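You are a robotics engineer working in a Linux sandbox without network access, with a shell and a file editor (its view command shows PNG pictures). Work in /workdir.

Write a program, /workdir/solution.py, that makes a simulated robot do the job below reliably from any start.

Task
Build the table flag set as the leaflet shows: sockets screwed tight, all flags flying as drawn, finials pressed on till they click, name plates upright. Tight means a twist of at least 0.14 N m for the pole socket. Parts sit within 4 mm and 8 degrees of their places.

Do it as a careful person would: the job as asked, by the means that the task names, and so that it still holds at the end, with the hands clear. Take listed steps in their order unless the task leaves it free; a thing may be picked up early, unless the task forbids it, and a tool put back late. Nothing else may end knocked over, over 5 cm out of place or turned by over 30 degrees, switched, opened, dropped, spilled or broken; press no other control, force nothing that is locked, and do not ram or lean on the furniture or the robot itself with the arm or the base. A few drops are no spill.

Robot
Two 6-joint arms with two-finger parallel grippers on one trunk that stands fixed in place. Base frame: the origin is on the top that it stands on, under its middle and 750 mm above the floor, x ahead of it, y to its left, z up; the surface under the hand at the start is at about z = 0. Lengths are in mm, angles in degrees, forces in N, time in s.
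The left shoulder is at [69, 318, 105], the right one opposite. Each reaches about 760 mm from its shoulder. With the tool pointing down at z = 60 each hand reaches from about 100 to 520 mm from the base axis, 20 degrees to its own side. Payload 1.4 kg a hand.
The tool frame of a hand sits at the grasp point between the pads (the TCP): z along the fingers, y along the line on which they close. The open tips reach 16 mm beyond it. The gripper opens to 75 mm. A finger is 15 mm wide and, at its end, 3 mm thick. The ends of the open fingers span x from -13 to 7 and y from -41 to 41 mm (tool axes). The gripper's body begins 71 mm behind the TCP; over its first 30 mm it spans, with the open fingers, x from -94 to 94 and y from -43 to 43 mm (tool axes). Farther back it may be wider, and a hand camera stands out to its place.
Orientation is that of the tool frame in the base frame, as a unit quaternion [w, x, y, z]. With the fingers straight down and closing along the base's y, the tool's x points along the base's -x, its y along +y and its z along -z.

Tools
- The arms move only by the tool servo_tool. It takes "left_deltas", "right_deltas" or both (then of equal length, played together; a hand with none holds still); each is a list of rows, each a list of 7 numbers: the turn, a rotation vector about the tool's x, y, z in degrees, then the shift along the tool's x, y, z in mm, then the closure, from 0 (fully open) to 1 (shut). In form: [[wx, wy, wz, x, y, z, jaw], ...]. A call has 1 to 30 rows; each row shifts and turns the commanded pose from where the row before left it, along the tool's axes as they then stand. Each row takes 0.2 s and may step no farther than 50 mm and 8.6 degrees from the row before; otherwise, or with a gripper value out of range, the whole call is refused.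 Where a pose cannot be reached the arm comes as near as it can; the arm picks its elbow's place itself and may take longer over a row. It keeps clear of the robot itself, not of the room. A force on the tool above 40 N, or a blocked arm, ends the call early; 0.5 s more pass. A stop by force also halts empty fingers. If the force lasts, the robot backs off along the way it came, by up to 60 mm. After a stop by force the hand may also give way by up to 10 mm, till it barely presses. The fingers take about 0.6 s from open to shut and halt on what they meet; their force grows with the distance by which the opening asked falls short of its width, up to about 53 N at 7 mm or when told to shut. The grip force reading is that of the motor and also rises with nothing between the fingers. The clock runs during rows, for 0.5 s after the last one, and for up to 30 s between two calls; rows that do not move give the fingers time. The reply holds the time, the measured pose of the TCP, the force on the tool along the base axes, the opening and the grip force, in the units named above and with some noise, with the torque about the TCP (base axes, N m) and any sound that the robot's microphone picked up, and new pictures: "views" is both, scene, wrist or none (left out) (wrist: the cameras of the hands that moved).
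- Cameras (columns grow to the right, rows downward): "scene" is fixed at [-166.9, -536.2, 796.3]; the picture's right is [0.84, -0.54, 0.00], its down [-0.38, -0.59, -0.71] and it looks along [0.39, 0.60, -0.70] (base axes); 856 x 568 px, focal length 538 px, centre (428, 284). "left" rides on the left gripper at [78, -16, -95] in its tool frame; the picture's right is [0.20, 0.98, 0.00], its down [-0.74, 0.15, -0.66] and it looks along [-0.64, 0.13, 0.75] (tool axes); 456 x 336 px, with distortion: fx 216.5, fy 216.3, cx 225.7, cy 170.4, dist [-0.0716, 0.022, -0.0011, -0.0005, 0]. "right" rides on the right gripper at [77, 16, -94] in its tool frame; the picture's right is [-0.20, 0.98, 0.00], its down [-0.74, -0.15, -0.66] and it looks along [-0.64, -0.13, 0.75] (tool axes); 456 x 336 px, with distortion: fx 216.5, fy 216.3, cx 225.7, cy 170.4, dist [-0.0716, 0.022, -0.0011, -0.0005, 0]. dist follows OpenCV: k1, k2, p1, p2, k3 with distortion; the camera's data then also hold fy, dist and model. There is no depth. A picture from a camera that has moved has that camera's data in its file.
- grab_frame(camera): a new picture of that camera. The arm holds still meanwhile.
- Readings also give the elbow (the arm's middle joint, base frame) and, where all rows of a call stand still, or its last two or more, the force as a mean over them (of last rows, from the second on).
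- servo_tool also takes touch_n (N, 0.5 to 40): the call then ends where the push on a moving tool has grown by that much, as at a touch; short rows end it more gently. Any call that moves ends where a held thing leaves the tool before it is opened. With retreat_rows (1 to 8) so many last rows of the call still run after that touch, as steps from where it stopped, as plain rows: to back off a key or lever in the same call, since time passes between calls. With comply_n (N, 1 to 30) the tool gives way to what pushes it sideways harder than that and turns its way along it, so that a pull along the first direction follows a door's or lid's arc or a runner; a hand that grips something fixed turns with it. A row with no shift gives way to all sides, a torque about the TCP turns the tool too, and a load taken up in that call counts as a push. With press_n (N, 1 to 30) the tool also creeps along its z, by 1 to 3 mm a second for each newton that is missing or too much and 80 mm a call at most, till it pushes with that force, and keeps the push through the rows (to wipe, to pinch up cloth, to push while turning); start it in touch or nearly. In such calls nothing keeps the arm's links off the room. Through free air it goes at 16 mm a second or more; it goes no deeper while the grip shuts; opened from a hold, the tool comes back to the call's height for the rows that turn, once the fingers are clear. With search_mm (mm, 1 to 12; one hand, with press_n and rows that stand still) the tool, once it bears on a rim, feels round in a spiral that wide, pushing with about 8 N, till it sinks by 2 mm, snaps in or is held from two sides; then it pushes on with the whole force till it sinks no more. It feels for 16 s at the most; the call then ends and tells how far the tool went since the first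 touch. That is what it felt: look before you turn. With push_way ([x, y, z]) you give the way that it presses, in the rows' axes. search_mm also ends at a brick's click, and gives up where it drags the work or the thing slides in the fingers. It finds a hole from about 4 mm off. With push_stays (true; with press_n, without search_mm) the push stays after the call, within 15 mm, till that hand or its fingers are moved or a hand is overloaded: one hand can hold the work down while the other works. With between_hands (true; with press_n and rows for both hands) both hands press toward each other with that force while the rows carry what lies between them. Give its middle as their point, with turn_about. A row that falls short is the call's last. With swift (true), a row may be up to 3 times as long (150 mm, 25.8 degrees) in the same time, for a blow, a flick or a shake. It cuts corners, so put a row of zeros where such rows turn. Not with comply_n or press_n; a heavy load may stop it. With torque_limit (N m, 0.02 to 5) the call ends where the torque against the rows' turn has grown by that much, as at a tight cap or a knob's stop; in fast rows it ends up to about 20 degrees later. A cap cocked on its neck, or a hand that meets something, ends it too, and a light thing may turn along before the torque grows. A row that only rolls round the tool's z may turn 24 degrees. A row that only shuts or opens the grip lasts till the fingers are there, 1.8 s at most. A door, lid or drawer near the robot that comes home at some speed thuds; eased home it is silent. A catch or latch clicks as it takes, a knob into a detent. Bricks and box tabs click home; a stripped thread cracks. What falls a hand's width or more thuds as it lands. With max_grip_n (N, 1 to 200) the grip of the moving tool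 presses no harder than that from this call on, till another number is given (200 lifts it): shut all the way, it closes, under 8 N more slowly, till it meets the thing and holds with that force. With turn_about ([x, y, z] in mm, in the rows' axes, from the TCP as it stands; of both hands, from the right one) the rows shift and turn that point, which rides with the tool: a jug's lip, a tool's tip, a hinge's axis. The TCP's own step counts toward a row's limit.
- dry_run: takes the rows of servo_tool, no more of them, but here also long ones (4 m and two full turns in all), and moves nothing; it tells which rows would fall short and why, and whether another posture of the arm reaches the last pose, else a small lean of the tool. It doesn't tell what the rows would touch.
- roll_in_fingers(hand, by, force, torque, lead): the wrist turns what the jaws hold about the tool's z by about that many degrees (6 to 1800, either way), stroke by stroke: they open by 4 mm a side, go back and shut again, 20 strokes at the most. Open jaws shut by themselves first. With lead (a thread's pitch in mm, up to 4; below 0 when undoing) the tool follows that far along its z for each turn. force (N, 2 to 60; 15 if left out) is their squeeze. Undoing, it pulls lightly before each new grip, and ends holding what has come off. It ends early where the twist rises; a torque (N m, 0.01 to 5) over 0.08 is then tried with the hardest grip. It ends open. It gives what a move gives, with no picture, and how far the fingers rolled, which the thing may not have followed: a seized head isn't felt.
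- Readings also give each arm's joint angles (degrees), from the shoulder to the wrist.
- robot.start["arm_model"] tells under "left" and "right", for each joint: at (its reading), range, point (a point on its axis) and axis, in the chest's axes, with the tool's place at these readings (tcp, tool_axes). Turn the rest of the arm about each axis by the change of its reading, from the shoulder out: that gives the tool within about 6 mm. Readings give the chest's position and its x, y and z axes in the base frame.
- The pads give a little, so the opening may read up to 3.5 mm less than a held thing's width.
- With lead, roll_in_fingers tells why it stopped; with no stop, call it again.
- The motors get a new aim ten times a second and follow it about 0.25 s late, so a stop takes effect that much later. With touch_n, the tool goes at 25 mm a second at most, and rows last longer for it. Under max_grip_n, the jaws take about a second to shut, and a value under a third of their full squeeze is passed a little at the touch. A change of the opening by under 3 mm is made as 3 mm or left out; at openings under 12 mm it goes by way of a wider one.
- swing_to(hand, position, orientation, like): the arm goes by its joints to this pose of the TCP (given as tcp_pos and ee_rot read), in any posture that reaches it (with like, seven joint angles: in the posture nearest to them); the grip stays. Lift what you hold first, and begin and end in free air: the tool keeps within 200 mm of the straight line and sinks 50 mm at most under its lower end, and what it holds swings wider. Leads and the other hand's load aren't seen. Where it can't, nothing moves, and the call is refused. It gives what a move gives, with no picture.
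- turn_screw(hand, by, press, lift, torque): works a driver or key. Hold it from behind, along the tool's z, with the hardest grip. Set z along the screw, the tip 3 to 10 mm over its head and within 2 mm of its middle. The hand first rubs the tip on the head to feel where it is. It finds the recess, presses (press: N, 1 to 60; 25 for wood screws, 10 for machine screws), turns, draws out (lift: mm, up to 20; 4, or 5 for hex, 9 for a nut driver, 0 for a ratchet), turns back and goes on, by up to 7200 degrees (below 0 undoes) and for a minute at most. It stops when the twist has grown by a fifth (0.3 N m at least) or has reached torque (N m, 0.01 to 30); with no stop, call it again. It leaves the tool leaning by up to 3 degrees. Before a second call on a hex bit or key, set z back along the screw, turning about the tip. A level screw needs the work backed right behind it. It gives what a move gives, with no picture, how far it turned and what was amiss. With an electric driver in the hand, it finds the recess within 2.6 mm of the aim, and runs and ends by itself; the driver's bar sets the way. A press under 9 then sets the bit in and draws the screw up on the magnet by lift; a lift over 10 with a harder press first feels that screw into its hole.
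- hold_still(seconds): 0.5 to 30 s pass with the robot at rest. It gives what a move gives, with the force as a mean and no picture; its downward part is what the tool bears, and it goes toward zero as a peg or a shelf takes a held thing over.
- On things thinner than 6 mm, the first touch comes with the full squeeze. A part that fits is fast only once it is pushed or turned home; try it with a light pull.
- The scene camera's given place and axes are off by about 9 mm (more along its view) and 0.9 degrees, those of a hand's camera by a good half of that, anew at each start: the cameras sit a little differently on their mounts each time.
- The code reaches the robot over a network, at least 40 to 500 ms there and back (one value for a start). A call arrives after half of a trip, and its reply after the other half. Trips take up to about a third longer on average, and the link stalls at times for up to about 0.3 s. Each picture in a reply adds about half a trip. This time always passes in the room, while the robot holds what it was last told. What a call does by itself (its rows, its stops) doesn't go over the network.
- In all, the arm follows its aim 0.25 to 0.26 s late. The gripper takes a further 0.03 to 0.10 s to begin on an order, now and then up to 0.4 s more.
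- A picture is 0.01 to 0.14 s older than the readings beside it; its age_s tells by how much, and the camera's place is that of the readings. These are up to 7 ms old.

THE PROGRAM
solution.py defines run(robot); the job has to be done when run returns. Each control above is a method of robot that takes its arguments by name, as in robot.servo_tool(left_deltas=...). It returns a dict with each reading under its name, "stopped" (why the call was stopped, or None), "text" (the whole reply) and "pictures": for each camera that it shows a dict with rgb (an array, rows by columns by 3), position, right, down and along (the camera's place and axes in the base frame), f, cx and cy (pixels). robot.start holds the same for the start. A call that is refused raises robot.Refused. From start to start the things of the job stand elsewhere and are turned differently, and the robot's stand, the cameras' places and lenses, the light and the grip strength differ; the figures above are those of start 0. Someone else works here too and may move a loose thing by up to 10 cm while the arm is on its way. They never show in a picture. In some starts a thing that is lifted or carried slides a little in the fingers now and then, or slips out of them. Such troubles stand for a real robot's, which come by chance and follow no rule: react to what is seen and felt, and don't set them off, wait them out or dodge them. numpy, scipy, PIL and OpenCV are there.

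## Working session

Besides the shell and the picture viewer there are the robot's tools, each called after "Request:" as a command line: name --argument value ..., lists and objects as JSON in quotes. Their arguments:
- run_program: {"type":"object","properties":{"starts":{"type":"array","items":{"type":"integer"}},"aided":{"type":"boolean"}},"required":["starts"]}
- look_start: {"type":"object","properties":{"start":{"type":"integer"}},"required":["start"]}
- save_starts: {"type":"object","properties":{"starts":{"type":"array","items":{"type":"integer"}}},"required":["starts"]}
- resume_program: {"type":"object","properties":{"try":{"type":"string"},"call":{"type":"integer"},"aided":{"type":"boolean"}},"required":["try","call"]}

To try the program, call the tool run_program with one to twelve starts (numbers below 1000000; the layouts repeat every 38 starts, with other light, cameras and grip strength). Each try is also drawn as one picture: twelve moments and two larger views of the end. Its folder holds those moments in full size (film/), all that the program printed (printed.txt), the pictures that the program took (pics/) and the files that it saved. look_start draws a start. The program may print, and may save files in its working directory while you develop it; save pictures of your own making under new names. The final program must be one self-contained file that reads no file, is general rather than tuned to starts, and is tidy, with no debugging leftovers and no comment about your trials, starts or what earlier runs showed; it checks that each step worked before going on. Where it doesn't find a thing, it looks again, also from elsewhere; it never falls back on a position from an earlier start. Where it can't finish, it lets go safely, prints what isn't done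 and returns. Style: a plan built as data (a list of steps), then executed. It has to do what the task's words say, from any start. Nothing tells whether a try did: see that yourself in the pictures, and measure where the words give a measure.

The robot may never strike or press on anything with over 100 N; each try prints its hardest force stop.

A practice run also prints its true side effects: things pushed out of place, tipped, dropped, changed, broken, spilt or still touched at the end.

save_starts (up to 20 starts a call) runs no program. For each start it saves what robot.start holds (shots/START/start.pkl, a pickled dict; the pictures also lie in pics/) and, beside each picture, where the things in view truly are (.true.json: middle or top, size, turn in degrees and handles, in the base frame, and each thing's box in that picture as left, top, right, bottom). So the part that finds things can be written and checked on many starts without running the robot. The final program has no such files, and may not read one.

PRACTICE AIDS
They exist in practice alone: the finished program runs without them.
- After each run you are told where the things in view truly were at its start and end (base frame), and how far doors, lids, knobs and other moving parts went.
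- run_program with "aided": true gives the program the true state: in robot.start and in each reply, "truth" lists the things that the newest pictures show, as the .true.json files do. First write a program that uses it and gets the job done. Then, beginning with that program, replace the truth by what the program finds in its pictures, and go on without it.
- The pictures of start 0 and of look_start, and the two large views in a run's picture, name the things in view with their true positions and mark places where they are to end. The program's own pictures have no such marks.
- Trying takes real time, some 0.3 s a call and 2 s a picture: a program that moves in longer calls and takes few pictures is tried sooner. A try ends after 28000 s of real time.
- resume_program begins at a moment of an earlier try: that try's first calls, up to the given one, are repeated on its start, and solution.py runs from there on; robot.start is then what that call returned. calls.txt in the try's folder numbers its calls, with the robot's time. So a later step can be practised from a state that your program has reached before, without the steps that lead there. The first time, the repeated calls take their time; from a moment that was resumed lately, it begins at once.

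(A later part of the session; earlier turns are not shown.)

```bash
cd /workdir; cat src/h_search.py src/p_flags.py src/q_finials.py src/r_plates.py
```

```text
# ---------------------------------------------------------------- finding things

SHOWY = (BASE, SOCKET, FINIAL, TRAY, *FLAGS, *PLATES)


def best_views(views, point, radius, count):
    """Views that show much of a ball round a point, from near and from different sides."""
    ball = point + radius * np.array([(0, 0, 0), (1, 0, 0), (-1, 0, 0), (0, 1, 0), (0, -1, 0), (0, 0, 0.3)])
    ways = np.array([view.camera[:3, 3] - point for view in views])
    worth, chosen = np.array([view.shows(ball) for view in views]) / (length(ways) + radius), []
    least = 0.2 * worth.max()
    while len(chosen) < count and worth.max() > least:
        chosen.append(worth.argmax())
        worth *= 1 - 0.4 * ramp(unit(ways) @ unit(ways[chosen[-1]]), 0.9, 1)
        worth[chosen[-1]] = 0
    return [views[k] for k in chosen]


def colour_spots(views, colour, height, width, low, high):
    """The places at that height, best first, where the views agree on a patch of the colour up to that wide."""
    step = max(2.5, width / 12)
    points = np.dstack(np.broadcast_arrays(*np.meshgrid(np.arange(low[0], high[0], step), np.arange(low[1], high[1], step)), float(height)))
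    total, voters = 0, 1e-3
    for view in views:
        weight = (200 / (length(points - view.camera[:3, 3]) + 50)) ** 3
        votes, say = view.votes(colour, view.pixels(points))
        total, voters = total + weight * votes, voters + weight * say
    share = cv2.GaussianBlur(np.float32(ramp(total / voters, -0.6, 0.8) * (voters > 0.03)), (0, 0), width / step / 3.5)
    patch = cv2.morphologyEx(share, cv2.MORPH_TOPHAT, np.ones((int(3 * width / step) | 1,) * 2, np.uint8))
    peaks = (patch >= cv2.dilate(patch, np.ones((int(width / step) | 1,) * 2, np.uint8))) & (patch > 0.04)
    return points[peaks][np.argsort(-patch[peaks])]


def agreement(kind, poses, views, stride=1):
    """For each pose, how well the views show the kind's colours where its surface would be; about 1 at best."""
    total, weights = 0, 1e-9
    for view in views:
        to_camera, votes, voters, whole = inverse(view.camera) @ poses, 0, 0, 1e-9
        for colour, skin in kind.skin.items():
            local, normals = carry(to_camera, skin[::stride, :3]), skin[::stride, 3:] @ np.swapaxes(to_camera[:, :3, :3], 1, 2)
            facing = np.maximum(-np.einsum("nij,nij->ni", normals, local), 0) / length(local) * stride / kind.area
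            vote, say = view.votes(colour, to_pixels(local))
            votes, voters, whole = votes + (facing * vote).sum(1), voters + (facing * say).sum(1), whole + facing.sum(1)
        weight = 200 / length(view.camera[:3, 3] - poses[:, :3, 3].mean(0))
        total = total + weight * np.maximum(votes, -0.3 * voters)
        weights = weights + weight * (0.2 * whole + 0.8 * voters) * (0.8 + 0.2 / whole)
    return total / weights


def rough_poses(kind, spot, views):
    """A few resting poses near a spot that go best with the colours in the views, and the best one's agreement."""
    reach = kind.size.max()
    steps = np.linspace(-0.35, 0.35, 3 if reach < 50 else 6) * min(reach, 120)
    x, y, z, yaw, rest = grid(steps, steps, (0, BOARD_TOP)[:1 + (reach < 150)], np.arange(0, 360, 20 if reach < 50 else 12), range(len(kind.rests)))
    poses = shift(spot[0] + x, spot[1] + y, z) @ turn(Z, yaw) @ kind.rests[rest]
    hopeful = np.argsort(-agreement(kind, poses, views[:4], stride=4 if reach < 50 else 12))[:400]
    poses, groups = poses[hopeful], (rest * 4 + yaw // 90)[hopeful]
    scores = agreement(kind, poses, views, stride=2)
    order = np.argsort(-scores)
    return scores.max(), poses[order[np.sort(np.unique(groups[order], return_index=True)[1])[:6]]]


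def match_colours(kind, poses, views):
    """The best three of the poses, each moved about till it goes best with the colours in the views."""
    reach, tilts, rng = kind.size.max(), 0.6 * (len(kind.rests) > 1), np.random.default_rng(0)
    spread = np.r_[np.array([1, 1, max(tilts, 0.15)]) * min(reach / 7, 12), np.array([tilts, tilts, 1]) * min(12, 900 / reach)]
    poses = poses @ shift(*kind.middle)
    for count, scale in zip(np.linspace(6, 3, 12).astype(int), np.geomspace(1, 0.08, 12)):
        poses = poses[:count]
        moves = rng.normal(size=(len(poses), 30, 6)) * (rng.random((len(poses), 30, 6)) < 0.5) * spread * scale
        moves[:, 0] = 0
        tried = nudge(poses[:, None], moves)
        tried[..., 2, 3] -= np.minimum(carry(tried, kind.corners - kind.middle)[..., 2].min(-1) + 3, 0)
        scores = agreement(kind, tried.reshape(-1, 4, 4) @ shift(*-kind.middle), views, 1 + (scale > 0.3)).reshape(len(poses), -1)
        poses = tried[np.arange(len(poses)), scores.argmax(1)][np.argsort(-scores.max(1))]
    return poses @ shift(*-kind.middle)


def fit_thing(kind, start, views, others, slack=None, reaches=(7, 4, 3, 2), pivot=None):
    """The thing with its outline fitted to the views, scored from 0 to about 1 by edges and colours."""
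    slack = (5, 5, 5) + (min(15, 800 / kind.size.max()),) * 3 if slack is None else slack
    near = [other for other in others if other.distance(carry(start, [kind.middle]))[0] < 200 and other.kind is not LEAFLET]
    blockers = [piece for other in near for piece in other.pieces()]
    fit = fit_outline(kind.drawn, start, views, slack, blockers, reaches, pivot=kind.middle if pivot is None else pivot)
    colours = agreement(kind, fit.pose[None], views)[0] if kind.colours else fit.support
    return Thing(kind, fit.pose, float(np.sqrt(fit.support * max(colours, 0.01)) * ramp(fit.count, 0, 30)), fit.support if fit.count > 12 else np.nan)


def right_way_round(thing, views, others):
    """The best of the poses in which a thing with much the same outline could be lying."""
    if thing.kind in FLAGS:
        flips = [shift(49, 0, 30) @ turn(axis, 180) @ shift(-49, 0, -30) for axis in (X, Y, Z)]
    elif thing.kind in (BASE, BOARD):
        flips = [turn(Z, 180 if thing.kind is BASE else 90)]
    else:
        flips = [shift(*thing.kind.middle) @ turn(X, 180) @ shift(*-thing.kind.middle)]
    return max([thing] + [fit_thing(thing.kind, thing.pose @ flip, views, others) for flip in flips], key=Thing.merit)


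def search(kind, views, low, high, others, count=1):
    """Things of a kind that the views show between two corners of the table, the likeliest first; the others are known."""
    reach = kind.size.max()
    views = [view.without([other for other in others if other.kind in SHOWY]) for view in views]
    heights, seeds, found = carry(kind.rests, [kind.middle])[:, 0, 2] + BOARD_TOP / 2, [], []
    for height in (heights.min(), heights.max()) if np.ptp(heights) > 10 else (heights.mean(),):
        for colour in kind.colours[:1 + (kind is FLAGS[2])]:
            for spot in colour_spots(views, colour, height, 0.6 * reach, low, high)[:2 * count + 2]:
                near = best_views(views, spot, 0.3 * reach, 6 if reach < 50 else 9)
                if near:
                    seeds.append((*rough_poses(kind, spot, near), near))
    for score, poses, near in sorted(seeds, key=lambda seed: -seed[0])[:2 * count + 1]:
        if score > 0 and all(thing.score < 0.6 or thing.distance(carry(poses[0], [kind.middle]))[0] > 4 for thing in found):
            best = max((fit_thing(kind, start, near, others) for start in match_colours(kind, poses, near)), key=Thing.merit)
            found.append(right_way_round(best, near, others))
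    found.sort(key=lambda thing: -thing.score - 0.5 * thing.merit())
    return [thing for k, thing in enumerate(found) if all(length(thing.middle() - better.middle()) > 0.4 * reach for better in found[:k])][:count]


def find_tray(views):
    """The tray of laundry, if there is one: its heap shows by its colour, its walls by their edges."""
    for spot in colour_spots(views, "brass", 95, 170, (60, -900), (800, 900))[:1]:
        near, heap = best_views(views, spot, 100, 9), [(HEAP, shift(spot[0] - 10, spot[1] + 15))]
        fits = [fit_outline(TRAY.solids[:1], shift(spot[0] + x, spot[1] + y), near, (20, 20, 2, 0.3, 0.3, 5), heap, (12, 8, 5, 3, 2))
                for x, y in zip(*grid((-15, 5, 25), (0, 20, 40)))]
        yield Thing(TRAY, max(fits, key=lambda fit: fit.support).pose)


def find_leaflet(points):
    """The leaflet, as the steep plane that holds most of the matched points beyond the work."""
    points = points[(points[:, 2] > 15) & (points[:, 2] < 400) & (points[:, 0] > 330) & (points[:, 0] < 800) & (np.abs(points[:, 1]) < 650)]
    if len(points) < 30:
        return
    a, b, c = points[np.random.default_rng(0).integers(len(points), size=(3, 3000))]
    normals = unit(np.cross(b - a, c - a))
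    on = (np.abs(points @ normals.T - (normals * a).sum(1)) < 4) & (np.abs(normals[:, 2]) < 0.7) & (length(normals) > 0.5)
    points = points[on[:, on.sum(0).argmax()]]
    middle = points.mean(0)
    front = np.linalg.svd(points - middle, full_matrices=False)[2][2]
    front *= -np.sign(front[0])
    across = unit(np.cross(UP, front))
    up = np.cross(front, across)
    along = (points - middle) @ across
    along = along[np.abs(along - np.median(along)) < 300]
    yield Thing(LEAFLET, pose(np.column_stack([across, up, front]), middle + across * np.percentile(along, (2, 98)).mean() - up * middle[2] / up[2]))


def bare_table(views):
    """Points of the table within easy reach where the views show nothing but its top."""
    points = np.dstack(np.broadcast_arrays(*np.meshgrid(np.arange(130, 440, 10), np.arange(-480, 480, 10)), 0.0))
    votes, voters = np.sum([view.votes("pale", view.pixels(points)) for view in views], 0)
    bare = cv2.erode(np.uint8(votes > -0.3 * voters), np.ones((5, 5), np.uint8))
    return points[::2, ::2][bare[::2, ::2] > 0]


def levelling(flat_things):
    """The change of frame that puts the feet of these things on z = 0."""
    feet = np.concatenate([carry(thing.pose, np.column_stack(grid((-1, 1), (-1, 1), [0])) * thing.kind.size * 0.4) for thing in flat_things])
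    slope_x, slope_y, height = np.linalg.lstsq(np.column_stack([feet[:, :2], np.ones(len(feet))]), feet[:, 2], rcond=None)[0]
    return twist((0, 0, -height, -np.degrees(slope_y), np.degrees(slope_x), 0))


# ---------------------------------------------------------------- flags

def both_ways(angles):
    return np.outer((1, -1), angles).ravel()


def bite(tilt, depth):
    """How far a fingertip reaches past the middle of a rod that crosses the pad at that depth."""
    return (TIP - depth) * np.abs(np.sin(np.radians(tilt))) + 5.7 * np.abs(np.cos(np.radians(tilt)))


SLEEVE_GRIPS = Grips(FLAGS[0], 14.6, 28, 20, lambda x, height, tilt, depth: ((height - 30) / 20) ** 2 + ((abs(tilt) - 65) / 50) ** 2 + ((depth - 6) / 7) ** 2,
                     [0], (22, 36, 48), ROUND, both_ways(range(30, 151, 10)), (4, 9), rolls=True)
PINCH_GRIPS = Grips(FLAGS[0], 14.6, 22, 20, lambda x, height, tilt, depth: 8 / np.maximum(bite(tilt, depth), 0.1) + ((height - 30) / 20) ** 2 + ((abs(tilt) - 90) / 16) ** 2,
                    [0], (18, 30, 42), both_ways([*range(52, 73, 4), *range(108, 129, 4)]), both_ways(range(70, 111, 10)), np.arange(11.5, 16, 0.7), press=2.5, rolls=True)
CLOTH_GRIPS = Grips(FLAGS[0], 1.2, 18, 20, lambda x, height, tilt, depth: 1 + ((x - 30) / 35) ** 2 + ((abs(tilt) - 55) / 60) ** 2,
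                    (25, 50, 78), (14, 30, 46), (0, 180), np.arange(-170, 171, 10), (8,))
FLAG_END_GRIPS = Grips(FLAGS[0], 60, 72, 15, lambda x, height, tilt, depth: 2 + ((depth - 8) / 7) ** 2,
                       [0], [0], (0, 180), np.arange(-180, 180, 7.5), (6, 9.5, 12), shift(z=30) @ turn(X, 90))
FLAG_RESTS = tuple((lying, (0, -10, 10)) for lying in FLAGS[0].rests[1:])
CLOTH_TOP = COLLAR_TOP + 58


def free_swing(cell, flag, k):
    """The angles from the base's x, to either side, at which a flag can hang on its pole and still be swung home."""
    angles = np.arange(0, 360, 10)
    balls = moved_balls(seat(cell, STUDS[k], COLLAR_TOP) @ turn(Z, angles), flag.kind.balls)
    free = gap_to_things(balls, cell.others(flag, cell.mounted[POLE, k])) > 2
    return np.r_[0, angles[1:][np.cumprod(free[1:]) > 0], -angles[1:][np.cumprod(free[:0:-1]) > 0]]


def flag_errand(cell, flag, k):
    yaws = np.unique(wrap(free_swing(cell, flag, k)))
    goals = seat(cell, STUDS[k], COLLAR_TOP) @ turn(Z, yaws)

    def move(arm, grips, grasps, costs):
        return None if grips is FLAG_END_GRIPS else cheapest_move(
            cell, arm, flag, grips, grasps, costs, goals, (yaws != 0) + np.abs(yaws) / 70, POLE_TOP - COLLAR_TOP + 17)

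    return Errand(flag, (SLEEVE_GRIPS, PINCH_GRIPS, CLOTH_GRIPS, FLAG_END_GRIPS), 40, move, FLAG_RESTS)


def covered(cell, flag):
    """Whether another loose flag lies on this one."""
    others = [other for kind in FLAGS for other in cell.loose(kind) if other is not flag]
    rising = moved_balls(shift(z=np.array([10, 20, 30])) @ flag.pose, flag.kind.balls)
    return not cell.holder(flag) and gap_to_things(rising, others).min() < -0.5


def hang_flag(cell, k):
    flag = cell.all(FLAGS[k])[0]
    if covered(cell, flag) and not cell.troubles:
        raise Trouble(f"the {flag.kind.name} lies under another")
    move = fetch(cell, FLAGS[k], flag_errand, k)
    arm = move.arm
    print("    flag yaw", heading(inverse(cell.base.pose) @ move.goal), arm.grips.width, arm.grips.opening)
    insert(cell, move, Thing(BARE_TOP, seat(cell, STUDS[k], POLE_TOP)), POLE_TOP - COLLAR_TOP, (1.3, 1.3), 10, watched=True)
    lower(arm, COLLAR_TOP, 5, max_grip_n=4)
    let_go(arm)
    flag.pose, cell.mounted[flag.kind, k] = seat(cell, STUDS[k], COLLAR_TOP) @ turn(Z, heading(inverse(cell.base.pose) @ flag.pose)), flag
    withdraw(arm)


def sight_flag(cell, k):
    """Finds how a flag hangs on its pole, and gives its angle from the base's x."""
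    flag, pole = cell.mounted[FLAGS[k], k], cell.mounted[POLE, k]
    hung = seat(cell, STUDS[k], COLLAR_TOP) @ turn(Z, heading(inverse(cell.base.pose) @ flag.pose))
    views, others = [], cell.others(flag, pole)
    for count in (2, 1, 1):
        views = look_round(cell, carry(hung, [(35, 0, 40)])[0], 190, count, views, skip=[flag, pole], elevation=50)
        best = max((fit_thing(flag.kind, start, views, others, (1.5, 1.5, 1, 1.2, 1.2, 8), pivot=(0, 0, 0))
                    for start in [hung] + likely_turns(flag.kind, hung, views, np.arange(0, 360, 4))), key=lambda seen: seen.score + seen.support)
        print(f"    flag seen {best.score:.2f} {best.support:.2f}", untwist(inverse(seat(cell, STUDS[k], COLLAR_TOP)) @ best.pose))
        if best.support > 0.6:
            break
    if not best.support > 0.4:
        check_seat(cell, flag.kind, k)
        raise Trouble(f"the {flag.kind.name} is not to be seen on its pole")
    flag.pose = best.pose
    return heading(inverse(cell.base.pose) @ flag.pose)


def pushing_poses(axis, postures, radius, angles, way):
    """For each posture of the shut fingers, the tool's poses as their tips touch a cloth that hangs at these angles round an axis."""
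    tips = moved_balls(postures, gripper_balls(1, 0)[:2 * len(FINGER_BALLS)])
    sunk = -13 - (tips[..., 2] - tips[..., 3]).min(-1)
    tips[..., 2] += sunk[:, None]
    dipped = np.sqrt(np.maximum(tips[..., 3] ** 2 - np.maximum(tips[..., 2], 0) ** 2, 0))
    cloths = axis @ turn(Z, angles)
    ahead = way * cloths[:, :3, Y]
    reach = np.where(dipped[..., None] > 0, tips[..., :3] @ ahead.T + dipped[..., None], -np.inf).max(1) + 0.6
    middle = np.average(tips[..., :3], 1, np.broadcast_to(dipped[..., None], tips[..., :3].shape)) @ cloths[:, :3, X].T
    places = cloths[:, :3, 3] + (radius - middle)[..., None] * cloths[:, :3, X] - reach[..., None] * ahead + sunk[:, None, None] * UP
    return pose(postures[:, None, :3, :3], places)


def best_push(cell, k, start, end):
    """An arm and a path of its tool that push the cloth from one angle round to another, or else half of the way."""
    flag, axis, way = cell.mounted[FLAGS[k], k], seat(cell, STUDS[k], CLOTH_TOP), np.sign(end - start)
    axis[:2, 3] = flag.at(0, 0, 52)[:2] if abs(start) < 30 else cell.mounted[POLE, k].at(0, 0, 135)[:2]
    towards, tilt, roll = grid(np.arange(0, 360, 20), (10, 20, 30, 42, 55), np.arange(0, 360, 30))
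    postures, choices = turn(Z, towards) @ turn(Y, 180 - tilt) @ turn(Z, roll), []
    for share, radius, arm in itertools.product((1, 0.5), (72, 55, 38), cell.arms):
        if choices and share < 1:
            break
        ends = start - 12 * way, start + share * (end - start)
        tools = pushing_poses(axis, postures, radius, np.linspace(*ends, int(abs(ends[1] - ends[0]) / 25) + 2), way)
        costs = tilt / 25 + (72 - radius) / 12 + reach_costs(arm, tools.reshape(-1, 4, 4), 25).reshape(tools.shape[:2]).max(1)
        hopeful, costs = cheap_first(np.arange(len(tools)), costs, 40)
        space = cell.space(arm, arm.hand(0), [flag])
        space.things.append(obstacle("sleeve", flag.kind.solids[:1], flag.pose))
        costs += room_costs(space, tools[hopeful].reshape(-1, 4, 4), 25).reshape(len(hopeful), tools.shape[1]).max(1)
        if np.isfinite(costs).any():
            angles = ends[0] + (ends[1] - ends[0]) * np.r_[0, eased(int(abs(ends[1] - ends[0]) / 3) + 3)]
            choices.append((costs.min(), arm, pushing_poses(axis, postures[hopeful[[costs.argmin()]]], radius, angles, way)[0]))
    if not choices:
        raise Trouble(f"no finger gets to the {flag.kind.name}")
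    return min(choices, key=lambda choice: choice[0])[1:]


def fly_flag(cell, k):
    """Swings a flag round its pole with a fingertip till it flies along the base, and tells how many pushes that took."""
    flag, end = cell.mounted[FLAGS[k], k], None
    for count in range(8):
        angle = sight_flag(cell, k)
        if abs(angle) < max(2.2, 0.7 * count):
            return count
        end = 0 if end is None or abs(angle) > 8 else np.clip(end - 0.8 * angle, -5, 5)
        swing = free_swing(cell, flag, k)
        if not swing.min() - 20 < angle < swing.max() + 20:
            angle -= np.sign(angle) * 360
        arm, tools = best_push(cell, k, angle, end)
        print("    push", arm.name, angle, 180 - lean(tools[0]), len(tools))
        cell.go(arm, arm.postures(shift(z=25) @ tools[0]), 0)
        arm.glide(tools[0], 6)
        arm.follow(arm.postures(tools[1:]))
        print("    pushed", offset(arm.tool, tools[-1]))
        arm.glide(shift(*(6 * unit(tools[-2, :3, 3] - tools[-1, :3, 3]) + 2 * UP)) @ arm.tool, 4)
        arm.glide(shift(z=28) @ arm.tool, 8)
        flag.pose = seat(cell, STUDS[k], COLLAR_TOP)
    raise Trouble(f"the {flag.kind.name} doesn't stay along the base")


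def fit_flag(cell, k):
    if (FLAGS[k], k) not in cell.mounted:
        hang_flag(cell, k)
    fly_flag(cell, k)


def check_flags(cell):
    """Looks at every flag again, and sets right those that have been brushed aside."""
    for _ in range(3):
        if not sum(fly_flag(cell, k) for k in (2, 1, 0)):
            return
    raise Trouble("the flags don't all stay along the base")


# ---------------------------------------------------------------- finials

FINIAL_GRIPS = Grips(FINIAL, 15.2, 27, 25, lambda x, height, tilt, depth: ((height - 10) / 4) ** 2 + (tilt / 60) ** 2 + ((depth - 7) / 7) ** 2,
                     [0], (7, 9.5, 12), ROUND, np.arange(-135, 136, 7.5), (3, 6, 9.5, 11, 12.5))
FINIAL_END_GRIPS = Grips(FINIAL, 27.5, 40, 10, lambda x, height, tilt, depth: 2 + ((depth - 6) / 7) ** 2,
                         [0], [0], (0, 180), np.arange(-180, 180, 7.5), (6, 9.5, 12), shift(z=13.75) @ turn(X, 90))
FINIAL_RESTS = ((FINIAL.rests[0], (0, 8, -8, 15, -15)), (FINIAL.rests[1], (0, -11, 10, -22, 20)))
FINIAL_SEATED = POLE_TOP - 9
PRESSES = (9, 15, 20, 24, 27, 30, 33)


def lowest_tip(grasps, width):
    """How low the fingers reach beside the part that they hold, in its frame."""
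    tips = moved_balls(grasps, gripper_balls(1, width)[:2 * len(FINGER_BALLS)])
    return np.where(length(tips[..., :2]) < width / 2 + 4, tips[..., 2] - tips[..., 3], 99).min(-1)


def leaning_top(cell, k):
    """Where a pole's top is to be expected: the weight of the cloth tips it a little in its socket."""
    return seat(cell, STUDS[k], POLE_TOP) @ shift(x=3.5)


def finial_errand(cell, finial, k):
    goals = all_round(leaning_top(cell, k) @ shift(z=FINIAL_SEATED - POLE_TOP))

    def move(arm, grips, grasps, costs):
        fit = (lean(grasps) > 100) & (lowest_tip(grasps, grips.width) > -2) & (grips is FINIAL_GRIPS)
        return cheapest_move(cell, arm, finial, grips, grasps[fit], costs[fit], goals, 0, LIFT, force=27)

    return Errand(finial, (FINIAL_GRIPS,), LIFT, move, FINIAL_RESTS)


def press_finial(cell, k):
    """Puts a finial on a pole and presses ever harder till it is heard to click."""
    if (FINIAL, k) in cell.mounted:
        return
    move = fetch(cell, FINIAL, finial_errand, k)
    arm, finial = move.arm, move.arm.held
    arm.heard = ""
    insert(cell, move, Thing(CLAD_TOP, leaning_top(cell, k)), POLE_TOP - FINIAL_SEATED, (1.2, 1.2), 8, watched=True)
    arm.set_opening(0, max_grip_n=200)
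    entered = arm.tool[:3, 3]
    for force in PRESSES:
        if "snap" in arm.heard or length(arm.tool[:3, 3] - entered) > 16:
            break
        push(arm, force)
        print("    press", force, arm.tool[:3, 3] - entered, arm.force, arm.width, arm.heard)
    push(arm, 0)
    if "snap" not in arm.heard:
        arm.glide(shift(z=20) @ arm.tool, 4)
        raise Trouble("the finial doesn't click")
    arm.settle(arm.solve(pose(arm.tool[:3, :3], entered - 2.5 * UP)))
    let_go(arm)
    finial.pose, cell.mounted[FINIAL, k] = leaning_top(cell, k) @ shift(z=FINIAL_SEATED - POLE_TOP), finial
    withdraw(arm)


# ---------------------------------------------------------------- name plates

PLATE_GRIPS = Grips(PLATES[0], 3.8, 18, 45, lambda x, height, tilt, depth: (x / 25) ** 2 + (tilt / 50) ** 2,
                    (-28, -14, 0, 14, 28), [25], (0, 180), np.arange(-80, 81, 10), [8])
PLATE_SEATED = 22.0
DIP = 7.0  # degrees by which a plate's first corner goes ahead


def plate_errand(cell, plate, k):
    back, half_turn = grid((0, 3, 5.5, 8, 11), (0, 180))
    goals = seat(cell, SLOTS[k], SLOT_TOP) @ turn(X, back) @ shift(z=PLATE_SEATED - SLOT_TOP) @ turn(Z, half_turn)

    def move(arm, grips, grasps, costs):
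        return cheapest_move(cell, arm, plate, grips, grasps, costs, goals, (back / 6) ** 2, LIFT)

    return Errand(plate, (PLATE_GRIPS,), LIFT, move)


def stand_plate(cell, k):
    """Dips one corner of a name plate into its slot, slides it to the slot's end, and lowers the other corner."""
    if (PLATES[k], k) in cell.mounted:
        return check_seat(cell, PLATES[k], k)
    move = fetch(cell, PLATES[k], plate_errand, k)
    arm, plate, level = move.arm, move.arm.held, inverse(cell.base.pose) @ move.goal
    corner = np.sign((arm.grasp @ arm.build.camera)[X, 3]) * np.array([45, 0, 0])

    def dipped(along, height, angle):
        return cell.base.pose @ level @ shift(*corner + along * unit(corner) + height * UP) @ turn(Y, np.sign(corner[X]) * angle) @ shift(*-corner)

    move.goal = dipped(-8, 0, DIP)
    insert(cell, move, cell.base, SLOT_TOP - PLATE_SEATED, (5, 1.3), 6)
    for stop in ((3.5, 0, DIP), (3.5, 0, 2), (2.5, -5, 0)):
        arm.glide(dipped(*stop) @ arm.grasp, 3)
    push(arm, 4)
    print("    pushed to", untwist(inverse(seat(cell, SLOTS[k], 0)) @ plate.pose))
    if plate.pose[2, 3] > PLATE_SEATED + 1.5:
        raise Trouble(f"the {plate.kind.name} doesn't go down into its slot")
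    push(arm, 0)
    let_go(arm)
    plate.pose, cell.mounted[plate.kind, k] = seat(cell, SLOTS[k], PLATE_SEATED), plate
    withdraw(arm)
    check_seat(cell, plate.kind, k, arm.look())
```

```bash
cd /workdir; cat src/b_shapes.py src/d_vision.py | head -420; cat t30.py; cat sm.py seg.sh cl.py tt.py vv.py
```

```text
# ---------------------------------------------------------------- shapes

class Solid:
    """A convex piece of a thing, with the colour that the cameras should see on it."""

    def __init__(self, corners, colour=None):
        self.corners, self.colour = np.asarray(corners, float), colour
        planes = ConvexHull(self.corners).equations
        self.planes = planes[np.unique(planes.round(3), axis=0, return_index=True)[1]]
        self.low, self.high = self.corners.min(0), self.corners.max(0)
        self.middle = (self.low + self.high) / 2
        self.radius = length(self.corners - self.middle).max()

    def distance(self, points):
        """The distance of points from the piece, a little short near its edges; below 0 inside."""
        return (points @ self.planes[:, :3].T + self.planes[:, 3]).max(-1)

    def entry(self, eye, rays):
        """How far along each ray the piece begins; infinite where the ray misses it."""
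        rate = rays @ self.planes[:, :3].T
        reach = -(self.planes[:, :3] @ eye + self.planes[:, 3]) / np.where(np.abs(rate) < 1e-9, 1e-9, rate)
        first, last = np.where(rate < 0, reach, 0).max(-1), np.where(rate < 0, np.inf, reach).min(-1)
        return np.where(first < last, first, np.inf)

    def skin(self, count):
        """Points spread over the piece's surface, and their outward normals, each as long as the area it stands for."""
        hull, order = ConvexHull(self.corners), np.arange(count)
        a, b, c = self.corners[hull.simplices].transpose(1, 0, 2)
        areas = np.cumsum(length(np.cross(b - a, c - a))) / 2
        face = np.searchsorted(areas, (order + 0.5) / count * areas[-1])
        out, across = np.sqrt(order * 0.7549 % 1)[:, None], (order * 0.5698 % 1)[:, None]
        points = a[face] + out * (b[face] - a[face] + across * (c[face] - b[face]))
        return points, hull.equations[face, :3] * areas[-1] / count

    def balls(self):
        """Spheres (x, y, z, radius) that fill the piece's box."""
        half = (self.high - self.low) / 2
        radius = half.min()
        spans = [np.linspace(-h + radius, h - radius, int(np.ceil(2 * (h - radius) / max(1.5 * radius, 9) - 0.2)) + 1) for h in half]
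        centres = np.column_stack(grid(*spans)) + self.middle
        return np.column_stack([centres, np.full(len(centres), radius)])


def box(xs, ys, zs, colour=None):
    return Solid(np.column_stack(grid(xs, ys, zs)), colour)


def lathe(profile, colour=None, at=(0, 0)):
    """A round piece from (height, radius) pairs."""
    angles = np.radians(np.arange(0, 360, 20))
    return Solid([(at[0] + 1.01 * r * np.cos(a), at[1] + 1.01 * r * np.sin(a), z) for z, r in profile for a in angles], colour)


def rim(height, radius):
    return lathe([(height - 0.03, radius), (height + 0.03, radius)], "rim")


class Kind:
    """A sort of thing: its pieces, the colours that give it away, the ways it may rest, as (roll, pitch), and its inner edges."""

    def __init__(self, name, solids, colours=(), rests=((0, 0),), rims=()):
        self.name, self.solids, self.colours, self.drawn = name, solids, colours, solids + list(rims)
        self.corners = np.concatenate([solid.corners for solid in solids])
        self.balls = np.concatenate([solid.balls() for solid in solids])
        self.middle, self.size = (self.corners.min(0) + self.corners.max(0)) / 2, np.ptp(self.corners, axis=0)
        self.rests = np.array([turn(X, roll) @ turn(Y, pitch) @ shift(*-self.middle) for roll, pitch in rests])
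        self.rests[:, 2, 3] -= carry(self.rests, self.corners)[..., 2].min(1)
        self.skin = {colour: np.zeros((0, 6)) for colour in colours}
        for solid in solids:
            if solid.colour in colours:
                points, normals = solid.skin(int(np.clip(solid.radius ** 2 / 25, 60, 900)))
                bare = np.all([other.distance(points + 0.05 * unit(normals)) > 0 for other in solids], 0)
                self.skin[solid.colour] = np.concatenate([self.skin[solid.colour], np.hstack([points, normals])[bare]])
        self.area = sum(length(skin[:, 3:]).sum() for skin in self.skin.values()) / 4


@dataclass(eq=False)
class Thing:
    kind: Kind
    pose: np.ndarray
    score: float = 0.0
    support: float = 0.0
    tries: int = 0  # how often a hand has set out for it

    def pieces(self):
        return [(solid, self.pose) for solid in self.kind.solids]

    def merit(self):
        """How likely this pose is among others of the same thing, by the pictures and by the ways in which it can rest."""
        return self.score + np.nan_to_num(self.support) - 0.25 * ramp(np.abs(lean(self.kind.rests) - lean(self.pose)).min(), 8, 25)

    def bounds(self):
        corners = carry(self.pose, self.kind.corners)
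        return corners.min(0), corners.max(0)

    def at(self, *point):
        return carry(self.pose, [point])[0]

    def middle(self):
        return self.at(*self.kind.middle)

    def distance(self, points):
        local = carry(inverse(self.pose), points)
        return np.min([solid.distance(local) for solid in self.kind.solids], 0)


def obstacle(name, solids, at=np.eye(4)):
    return Thing(Kind(name, solids), at)


# ---------------------------------------------------------------- the robot's own shape

OPENING, TIP = 75.0, 15.7
# A finger's cross-sections in tool axes: z, front x, back x, thickness.
FINGER = np.array([(TIP, 5.8, -5.6, 2.7), (-11.5, 6, -28.5, 7.4), (-38, 6, -47, 18.5), (-50, 6, -90, 23), (-62, 6, -92, 23)])
FINGER_PIECES = {side: [Solid([(x, side * y, z) for z, front, back, thick in FINGER[k:k + 2] for x in (front, back) for y in (0, thick)], "grip")
                        for k in range(4)] for side in (1, -1)}
PALM = box((-94, 13), (-45, 45), (-105, -52))


def finger_balls():
    balls = []
    for z, count in ((14.3, 4), (10, 4), (5, 4), (0, 4), (-6, 5), (-13, 5), (-21, 4), (-30, 4), (-40, 4), (-54, 6)):
        front, back, thick = (np.interp(-z, -FINGER[:, 0], FINGER[:, k]) for k in (1, 2, 3))
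        balls += [(x, thick / 2, z, thick / 2) for x in np.linspace(front - thick / 2, back + thick / 2, count)]
    return np.array(balls)


FINGER_BALLS = finger_balls()
FINGER_HULL = np.array([(-5, 0, 0, 22), (-25, 0, -35, 38)])
HAND_BALLS = np.array([(x, y, -73, 14) for x in (-82, -56, -30, -4) for y in (-31, -10, 10, 31)]
                      + [(-83, y, -100, 14) for y in (-25, 0, 25)] + [(-44, 0, z, 32) for z in (-100, -130, -165)]
                      + [(x, 0, -122 + (x + 15) / 8, 13) for x in (-5, 15, 35, 55, 70)])
LINK_BALLS = (np.array([(0, 0, -75, 50), (5, 0, -35, 46), (20, 0, 0, 48)]),
              np.array([(0, 0, z, 38) for z in (50, 95, 140, 185, 225)] + [(0, 0, 264, 48)]),
              np.array([(-35, 0, 35, 42)] + [(-60, 0, z, 33) for z in (75, 115, 155, 195)] + [(-60, 0, 245, 38)]),
              np.array([(0, 0, 74, 34), (-58, 0, 74, 40), (-45, 0, 35, 30)]))


def moved_balls(T, balls):
    centres = carry(T, balls[:, :3])
    return np.concatenate([centres, np.broadcast_to(balls[:, 3:], centres.shape[:-1] + (1,))], -1)


def gripper_balls(side, width):
    fingers = FINGER_BALLS + (0, width / 2, 0, 0)
    return np.concatenate([fingers, fingers * (1, -1, 1, 1), HAND_BALLS, [(88, -18 * side, -107, 24)]])


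def gripper_pieces(tool, width):
    return [(PALM, tool)] + [(piece, tool @ shift(y=side * width / 2)) for side in (1, -1) for piece in FINGER_PIECES[side]]


# ---------------------------------------------------------------- pictures

FOCAL, CENTRE, FRAME = 240.0, np.array([279.5, 205.5]), (560, 412)


def straighten(picture):
    """A hand camera's picture without its distortion, and which of its pixels are real."""
    lens = np.array([[picture["f"], 0, picture["cx"]], [0, picture.get("fy", picture["f"]), picture["cy"]], [0, 0, 1]])
    ideal = np.array([[FOCAL, 0, CENTRE[0]], [0, FOCAL, CENTRE[1]], [0, 0, 1]])
    u, v = cv2.initUndistortRectifyMap(lens, np.array(picture.get("dist", [0.0] * 5)), None, ideal, FRAME, cv2.CV_32FC1)
    rgb = np.ascontiguousarray(picture["rgb"])
    real = (u > 1) & (u < rgb.shape[1] - 2) & (v > 1) & (v < rgb.shape[0] - 2)
    return cv2.remap(rgb, u, v, cv2.INTER_CUBIC, borderMode=cv2.BORDER_REPLICATE), real


def sample(image, pixels):
    """The image's values at pixels (rows x columns x 2), 0 outside it."""
    return cv2.remap(image, pixels.astype(np.float32), None, cv2.INTER_LINEAR)


def to_pixels(points):
    return np.where(points[..., 2:] > 15, points[..., :2] / np.maximum(points[..., 2:], 15) * FOCAL + CENTRE, -9)


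def to_rays(pixels):
    return np.concatenate([(pixels - CENTRE) / FOCAL, np.ones(pixels.shape[:-1] + (1,))], -1)


class View:
    """A picture with the camera's pose and the pieces of the robot that may hide things in it."""
    sway = 0.6  # how far the camera may be from its place

    def __init__(self, picture):
        self.rgb, self.real = straighten(picture)

    def place(self, tool, camera, gains):
        self.tool, self.camera, self.gains, self.maps = tool, camera, np.float32(gains), {}
        self.covers = gripper_pieces(tool, self.width)
        self.open = np.uint8(255) * self.open_area(2)

    def moved(self, change, sway):
        """The same view with the camera moved, and known to be within sway of there."""
        other = copy.copy(self)
        other.tool, other.camera, other.sway = change @ self.tool, change @ self.camera, sway
        other.covers = [(solid, change @ T) for solid, T in self.covers]
        return other

    def without(self, things):
        """The same view, with no say about the pixels that these things explain."""
        other = copy.copy(self)
        other.open = np.uint8(255) * self.open_area(1, [piece for thing in things for piece in thing.pieces()]) & self.open
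        return other

    def votes(self, colour, pixels):
        """For each pixel a vote from -1 to 1 on the colour, and how much say it has."""
        if colour not in self.maps:
            self.maps[colour] = np.uint8(255 * likeness(self.rgb * self.gains, colour))
        say = sample(self.open, pixels) / np.float32(255)
        return (sample(self.maps[colour], pixels) / np.float32(127.5) - 1) * say, say

    def pixels(self, points):
        return to_pixels(carry(inverse(self.camera), points))

    def shows(self, points):
        """The share of the points that lie in the open part of the picture."""
        return sample(self.open, self.pixels(points)[None]).mean() / 255

    def paint(self, canvas, solid, T, value=1, corner=(0, 0)):
        """Fills the piece's shape in a canvas whose first pixel is the picture's pixel corner."""
        corners = carry(inverse(self.camera) @ T, solid.corners)
        if corners[:, 2].max() > 25:
            flat = to_pixels(corners if corners[:, 2].min() >= 20 else clip_near(corners)) - corner
            cv2.fillConvexPoly(canvas, cv2.convexHull(np.round(flat * 8).astype(np.int32)), value, shift=3)

    def open_area(self, margin, blockers=()):
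        """The pixels that show the room, at least margin from the robot and the blockers."""
        hidden = (~self.real).astype(np.uint8)
        for solid, T in self.covers + list(blockers):
            self.paint(hidden, solid, T)
        return cv2.dilate(hidden, np.ones((2 * margin + 1,) * 2, np.uint8)) == 0

    def depth(self, rays, blockers=()):
        """The depth at which each ray meets the robot or one of the blockers, given as (solid, pose)."""
        nearest = np.full(rays.shape[:-1], np.inf)
        ways = unit(rays.reshape(-1, 3))
        for solid, T in self.covers + list(blockers):
            eye = inverse(T) @ self.camera
            towards = (solid.middle - eye[:3, 3]) @ eye[:3, :3]
            if (ways @ towards).max() > np.sqrt(max(towards @ towards - solid.radius ** 2, 0)) - 1e-6 or length(towards) < solid.radius:
                nearest = np.minimum(nearest, solid.entry(eye[:3, 3], rays @ eye[:3, :3].T))
        return nearest


@dataclass
class Outline:
    """Points on a thing's outline in one view, and the picture's edges that lie across each."""
    points: np.ndarray
    pixels: np.ndarray
    normals: np.ndarray
    piece: np.ndarray
    edges: np.ndarray = None
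    strengths: np.ndarray = None


def trace(solids, T, view, blockers):
    """The part of the outline of solids at pose T that the view can show."""
    to_camera = inverse(view.camera) @ T
    found = []
    for index, solid in enumerate(solids):
        corners = carry(to_camera, solid.corners)
        if solid.colour is None or corners[:, 2].max() < 25:
            continue
        if corners[:, 2].min() < 20:
            corners = clip_near(corners)
        ring = corners[cv2.convexHull(to_pixels(corners).astype(np.float32), returnPoints=False)[:, 0]]
        flat = to_pixels(ring)
        sides = np.roll(flat, -1, 0) - flat
        ends = np.cumsum(length(sides))
        along = np.arange(0.7, ends[-1], np.clip(ends[-1] / 60, 1.5, 7))
        side = np.searchsorted(ends, along)
        share = (1 - (ends[side] - along) / length(sides[side]))[:, None]
        pixels = flat[side] + share * sides[side]
        depth = 1 / ((1 - share) / ring[side, 2:] + share / np.roll(ring, -1, 0)[side, 2:])
        found.append(np.column_stack([pixels, depth, unit(sides[side])[:, ::-1] * (1, -1), np.full(len(side), index)]))
    found = np.concatenate(found + [np.zeros((0, 6))])
    found = found[(np.abs(found[:, :2] - CENTRE) < CENTRE - 3).all(1)]
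    found = found[view.real[found[:, 1].astype(int), found[:, 0].astype(int)]]
    pixels, depth, normals, piece = found[:, :2], found[:, 2], found[:, 3:5], found[:, 5].astype(int)
    rays = to_rays(np.stack([pixels + 2.5 * normals, pixels - 2.5 * normals, pixels + 0.8 * normals]))
    keep = np.ones(len(found), bool)
    eye = inverse(to_camera)
    for index, solid in enumerate(solids):
        alike = np.array([other.colour == solid.colour != "rim" for other in solids])[piece]
        keep &= (solid.entry(eye[:3, 3], rays[2] @ eye[:3, :3].T) >= np.where(alike, np.inf, depth - 0.5)) | (piece == index)
    if keep.any():
        keep &= (view.depth(rays[:2], blockers) > depth - 2).all(0)
    return Outline(carry(eye, rays_at(pixels, depth)[keep]), pixels[keep], normals[keep], piece[keep])


def rays_at(pixels, depth):
    return to_rays(pixels) * depth[:, None]


def clip_near(corners, near=20.0):
    """The corners of what is left of a convex piece beyond the camera's near plane."""
    front, behind = corners[corners[:, 2] >= near][:, None], corners[corners[:, 2] < near][None]
    cuts = front + (behind - front) * (front[..., 2:] - near) / (front[..., 2:] - behind[..., 2:])
    return np.concatenate([front[:, 0], cuts.reshape(-1, 3)])


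def find_edges(outline, solids, view, reach):
    """Notes the four likeliest edges across each outline point, weighed by the colours beside them."""
    steps = np.arange(-reach - 3, reach + 3.1, 0.5)
    across = outline.pixels[:, None] + outline.normals[:, None] * steps[:, None]
    along = outline.normals[:, None, ::-1] * (0.8, -0.8)
    profile = sum(sample(view.rgb, across + k * along).astype(np.float32) for k in (-1, 0, 1)) / 3
    slope = length(profile[:, 7:-5] - profile[:, 5:-7])
    level = length(profile[:, 6:-6]) + 60
    strength = slope / (slope + 0.06 * level)
    colours = np.array([solid.colour or "" for solid in solids])[outline.piece]
    for colour in set(colours) & set(COLOURS):
        rows = colours == colour
        share = likeness(profile[rows] * view.gains, colour)
        inside, outside = np.maximum(share[:, :-12], share[:, 3:-9]), (share[:, 12:] + share[:, 10:-2]) / 2
        strength[rows] *= (0.12 + 0.88 * inside) * (1 - (0 if colour == "pale" else 0.8) * outside)
    before, here, after = slope[:, :-2], slope[:, 1:-1], slope[:, 2:]
    peaks = np.where((here > before) & (here >= after), strength[:, 1:-1], 0)
    places = steps[7:-7] + 0.25 * (before - after) / np.minimum(before + after - 2 * here, -1e-6)
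    best = np.argsort(-peaks, 1)[:, :4]
    outline.strengths = np.take_along_axis(peaks, best, 1)
    outline.edges = np.where(outline.strengths > 0, np.take_along_axis(places, best, 1), 0)


def outline_motion(outline, T, view, centre):
    """How far each outline point moves across its edge (pixels) for each part of a nudge of T round the centre."""
    world = carry(T, outline.points)
    local = carry(inverse(view.camera), world)
    pull = np.column_stack([outline.normals, -(outline.normals * local[:, :2]).sum(1) / local[:, 2]])
    pull = (pull * FOCAL / local[:, 2:]) @ view.camera[:3, :3].T
    return np.column_stack([pull, np.radians(np.cross(world - centre, pull))])


@dataclass
class Fit:
    pose: np.ndarray
    support: float = 0.0
    count: int = 0
    spread: np.ndarray = None


def fit_outline(solids, start, views, slack, blockers=(), reaches=(6, 3, 2), prior=None, pivot=(0, 0, 0)):
    """Moves solids from the start pose till their outline lies on the pictures' edges.

    slack is how far (mm and degrees, outer axes, round the pivot) the pose may be from the prior.
    The fit's support is the share of the outline that lies on an edge."""
    T, prior, about = start, start if prior is None else prior, shift(*pivot)
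    weights = np.concatenate([1 / np.asarray(slack, float) ** 2, np.repeat([1 / view.sway ** 2 for view in views], 3)])
    state, result = np.zeros(len(weights)), Fit(start, spread=np.asarray(slack, float))
    for reach in reaches:
        rows, edges, strengths = [], [], []
        for k, view in enumerate(views):
            outline = trace(solids, T, view, blockers)
            if len(outline.points) < 4:
                continue
            find_edges(outline, solids, view, reach + (1 if len(views) > 1 else 0))
            motion = outline_motion(outline, T, view, (T @ about)[:3, 3])
            rows.append(np.zeros((len(motion), len(weights))))
            rows[-1][:, :6], rows[-1][:, 6 + 3 * k:9 + 3 * k] = motion, motion[:, :3]
            edges.append(outline.edges)
            strengths.append(outline.strengths)
        if not rows:
            return Fit(T, spread=result.spread)
        rows, edges, strengths = map(np.concatenate, (rows, edges, strengths))
        away = np.concatenate([offset(T @ about, prior @ about), np.zeros(3 * len(views))])
        state[:6] = 0
        for blur in np.geomspace(reach / 1.6, max(0.45, reach / 5), 6):
            belief = strengths * np.exp(-0.5 * ((edges - (rows @ state)[:, None]) / blur) ** 2)
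            trust = belief.sum(1) / (belief.sum(1) + 0.15)
            target = (belief * edges).sum(1) / (belief.sum(1) + 1e-9)
            weighted = rows.T * (trust / (1.5 * blur) ** 2)
            normal = weighted @ rows + np.diag(weights)
            state = np.linalg.solve(normal, weighted @ target - weights * away)
        T = nudge(T @ about, state[:6]) @ inverse(about)
        close = (strengths * np.exp(-0.5 * ((edges - (rows @ state)[:, None]) / 0.8) ** 2)).max(1)
        result = Fit(T, float(np.minimum(close / 0.45, 1).mean()), len(rows), np.sqrt(np.diag(np.linalg.inv(normal))[:6]))
    return result


def best_shift(solids, T, views, reach):
    """The pose moved, by up to reach and without turning, to where the outline of the solids lies best on the views' edges."""
    steps = np.arange(-reach, reach + 0.1, reach / 20)
    moves = np.column_stack(grid(steps, steps, steps))
    worth = -0.06 * (length(moves) / reach) ** 2
    for view in views:
        bare = copy.copy(view)
        bare.covers = []
        outline = trace(solids, T, bare, ())
        if len(outline.points) > 8:
            middle = carry(T, outline.points).mean(0)
            slides = view.pixels(middle + moves) - view.pixels([middle])
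            span = int(min(np.abs(slides).max(), 40)) + 1
            pixels = outline.pixels[:, None] + np.column_stack(grid(*[np.arange(-span, span + 1)] * 2))[:, ::-1]
            across, along = (length(sample(view.rgb, pixels + way[:, None]).astype(np.float32) - sample(view.rgb, pixels - way[:, None]))
                             for way in (0.8 * outline.normals, outline.normals[:, ::-1] * (0.8, -0.8)))
            slope = np.maximum(across - along, 0)
            votes = (slope / (slope + 0.08 * (length(sample(view.rgb, pixels).astype(np.float32)) + 60)) - 0.2) * sample(view.open, pixels) / 255
            scores = cv2.dilate(np.float32(votes.mean(0).reshape(2 * span + 1, -1)), np.ones((1 + 2 * (len(views) > 1),) * 2, np.uint8))
            worth += sample(cv2.GaussianBlur(scores, (0, 0), 0.6), (slides + span).reshape(len(steps), -1, 2)).ravel()
    return shift(*moves[worth.argmax()]) @ T
from vv import *
from shapefit import shape_step
import os
def make(p):
    X_,Y_,top,b,b0,sx,sy,st,tt,tr,ix,iy=p
    body=Solid([(sx_*(X_-dx),sy_*(Y_-dy),z) for sx_ in(1,-1) for sy_ in(1,-1) for z,dx,dy in((0,b0,b0),(b0,0,b0),(b0,b0,0),(top-b,0,b),(top-b,b,0),(top,b,b))],"mahogany")
    return [body]+[lathe([(21,tr),(tt,tr)],"steel",at) for at in STUDS]+[box((x-sx,x+sx),(y-sy,y+sy),(21,st-.1),None) for x,y in SLOTS]+[box((x-sx,x+sx),(y-sy,y+sy),(st-.05,st),"brass") for x,y in SLOTS]+[box((x-ix,x+ix),(y-iy,y+iy),(st+.05,st+.1),"rim") for x,y in SLOTS]
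items=[]
for run in ('033_start41','033_start42','033_start43','033_start44','033_start45','031_start1','030_start1','026_start1'):
    cs=[c for c in calls(run) if c>90 and (run!='033_start41' or c<420)]
    n=0
    for c in cs[::max(1,len(cs)//45)]:
        v=vload(run,c); b=[t for t in v.things if t.kind is BASE][0]; oth=[t for t in v.things if t is not b and t.kind is not LEAFLET]
        f=fit_thing(BASE,b.pose,[v],oth,(2,2,1,.3,.3,.6),(5,3,2))
        o=trace(BASE.solids,f.pose,v,())
        if f.support>.65 and len(o.points)>60 and length(b.middle()-v.camera[:3,3])<300:
            items.append(dict(views=[v],T=f.pose,prior=f.pose,slack=(3,3,3,.5,.5,.6),blockers=[p for t in oth if t.distance([b.middle()])[0]<220 for p in t.pieces()],sup=f.support)); n+=1
    print(run,n,end='; ')
p0=np.array([164.7,44.7,21.7,3,2,49,6.6,29,32.5,2.7,46.5,3.4]); sig=np.array([.3,.3,.3,2,2,2,1,3,2,.5,1,1]); p=p0.copy()
for r in (3,3,2,2,2,2,2):
    p,s,e=shape_step(make,p,sig,p0,items,r,max(.7,r/3)); print(p.round(2),round(e,3))
print(s.round(2))
sol=make(p); sups=[fit_outline(sol,it['T'],it['views'],(2,2,1,.3,.3,.6),it['blockers'],(3,2)).support for it in items]
print(np.mean([it['sup'] for it in items]),np.mean(sups), np.mean([offset(it['T'],it['prior']) for it in items],0))

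import pickle; ims=[]
from shapefit import draw
for it in items[::len(items)//6][:6]:
    ims.append(draw(it['views'][0],[(sol,it['T'])],s=500,roi='auto',blockers=it['blockers']))
cv2.imwrite('v/a.png',mont(ims,3))
import sys,glob,re,os
for d in sorted(sum([glob.glob(f'/workdir/runs/{a}*') for a in sys.argv[1:]],[])):
    fn=d+'/out.txt' if os.path.exists(d+'/out.txt') else d+'/printed.txt'
    L=open(fn).read().split('\n'); out=[]; ck='0'
    for i,l in enumerate(L):
        if l.startswith('== ck'): w=l.split(); ck=f'{w[2]}@{w[4]}'
        elif l.startswith('## '): out.append(('\n  ' if out and out[-1].startswith(' !') else ' ')+f'[{ck} '+''.join(x[:3] for x in l[3:].split() if x not in('the','in','its','on'))+']')
        elif l.startswith('TROUBLE'): out.append(' !'+(l.split()[3] if 'call' in l else 'CRASH')+' '+L[i+1].split(': ',1)[-1][:70]+(' HEARD' if 'heard' in l else ''))
        elif 'has slid' in l or 'not where it was' in l and not out[-1].endswith('?'): out.append(' slid' if 'slid' in l else ' ?')
    print(os.path.basename(d),''.join(out)[:1500],'|',[l[:40] for l in L if l.startswith(('end clock','the flag set'))])
#!/bin/bash
# seg.sh run ck [lines] : the log from a checkpoint on
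f=/workdir/runs/$1/out.txt; [ -f $f ] || f=/workdir/runs/$1/printed.txt
awk -v c="$2" '$1=="==" && $3==c {on=1} on' $f | grep -v "line up" | cut -c1-${4:-150} | head -${3:-30} | sed 's/^ *//; s/  */ /g'
import pickle,sys,numpy as np
def load(run):
    L=[c for c in pickle.load(open(f'/workdir/runs/{run}/log.pkl','rb'))['calls'] if c[0]!='dry_run']
    return L
def show(run,ns,first=0):
    L=load(run)
    for n in ns:
        name,k,r=L[n-1-first]; h='left' if 'left_deltas' in k or k.get('hand')=='left' else 'right'
        rows=k.get(h+'_deltas',[])
        print(run,n,name[:5],h,len(rows),'jaw',round(rows[-1][6],2) if rows else '',{a:b for a,b in k.items() if 'deltas' not in a and a not in('hand','like','position','orientation')},'t',r['clock'],'z',r[h+'_tcp_pos'][2],'w',r[h+'_gripper_width'],'g',r[h+'_grasp_force'],'F',r[h+'_wrist_force'],r['stopped'] or '',r.get('heard') or '')
if __name__=='__main__': show(sys.argv[1],[int(a) for a in sys.argv[2:]])
import pickle,glob
def truth_at(run,call):
    T=pickle.load(open(f'/workdir/runs/{run}/views/{call:04d}.pkl','rb'))['truth'] or []
    if not isinstance(T,list): T=sum([v if isinstance(v,list) else v['things'] for v in T.values()],[])
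    return T
def vcalls(run): return sorted(int(f[-8:-4]) for f in glob.glob(f'/workdir/runs/{run}/views/*.pkl'))
def track(run,name,lo,hi,near=None):
    last=None
    for c in vcalls(run):
        if lo<=c<=hi:
            s=sorted({(*map(int,t['centre']),int(t['yaw']),int(t['tilt'])) for t in truth_at(run,c) if name in t['name'] and 'yaw' in t and (near is None or abs(t['centre'][0]-near[0])+abs(t['centre'][1]-near[1])<near[2])})
            if s and s!=last: print(c,*s,end='; '); last=s
    print()
# vv.py run kind half cols [calls...] : crops round the held thing (or the one of that kind nearest the picture's middle), with the believed outline
import sys,glob
from lg import *
from mont import mont
KINDS={k.name:k for k in [BASE,POLE_BOARD,FLAG_BOARD,SOCKET,FINIAL,POLE,TRAY,LEAFLET,*FLAGS,*PLATES]}
def vload(run,call):
    d=pickle.load(open(f'/workdir/runs/{run}/views/{call:04d}.pkl','rb')); v=unpack(d); v.things=[Thing(KINDS[n],p) for n,p,h in d['things']]; v.held=next((t for t,x in zip(v.things,d['things']) if x[2]),None); return v
def calls(run): return sorted(int(f[-8:-4]) for f in glob.glob(f'/workdir/runs/{run}/views/*.pkl'))
def shot(v,p,half,n=250,things=(),label=''):
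    l=carry(inverse(v.camera),[p])[0]; c=to_pixels(l); h=half*FOCAL/max(l[2],60); s=n/(2*h); M=np.array([[-s,0,(c[0]+h)*s],[0,-s,(c[1]+h)*s]])
    im=cv2.warpAffine(np.clip(v.rgb*v.gains*1.15,0,255).astype(np.uint8)[...,::-1],M,(n,n),flags=cv2.INTER_CUBIC)
    for t in things:
        for u in trace(t.kind.solids,t.pose,v,()).pixels@M[:,:2].T+M[:,2]: cv2.circle(im,(int(u[0]*8),int(u[1]*8)),5,(0,255,0),-1,cv2.LINE_AA,3)
    cv2.putText(im,label,(3,12),0,.45,(255,255,0),1); return im
if __name__=='__main__':
    run,kind,half,cols=sys.argv[1],sys.argv[2],float(sys.argv[3]),int(sys.argv[4]); cs=[int(c) for c in sys.argv[5:]] or calls(run); ims=[]
    if len(cs)==2 and cs[1]<0: cs=[c for c in calls(run) if cs[0]<=c<=-cs[1]]
    for c in cs:
        v=vload(run,c); ts=[t for t in v.things if kind in t.kind.name]
        t=v.held if v.held in ts else min(ts,key=lambda t:length(v.pixels([t.middle()])[0]-CENTRE)+length(t.middle()-v.camera[:3,3]))
        ims.append(shot(v,t.middle(),half,1000//cols,[t],f'{c}{"H" if t is v.held else ""}'))
    cv2.imwrite('/workdir/v/a.png',mont(ims,cols))
```

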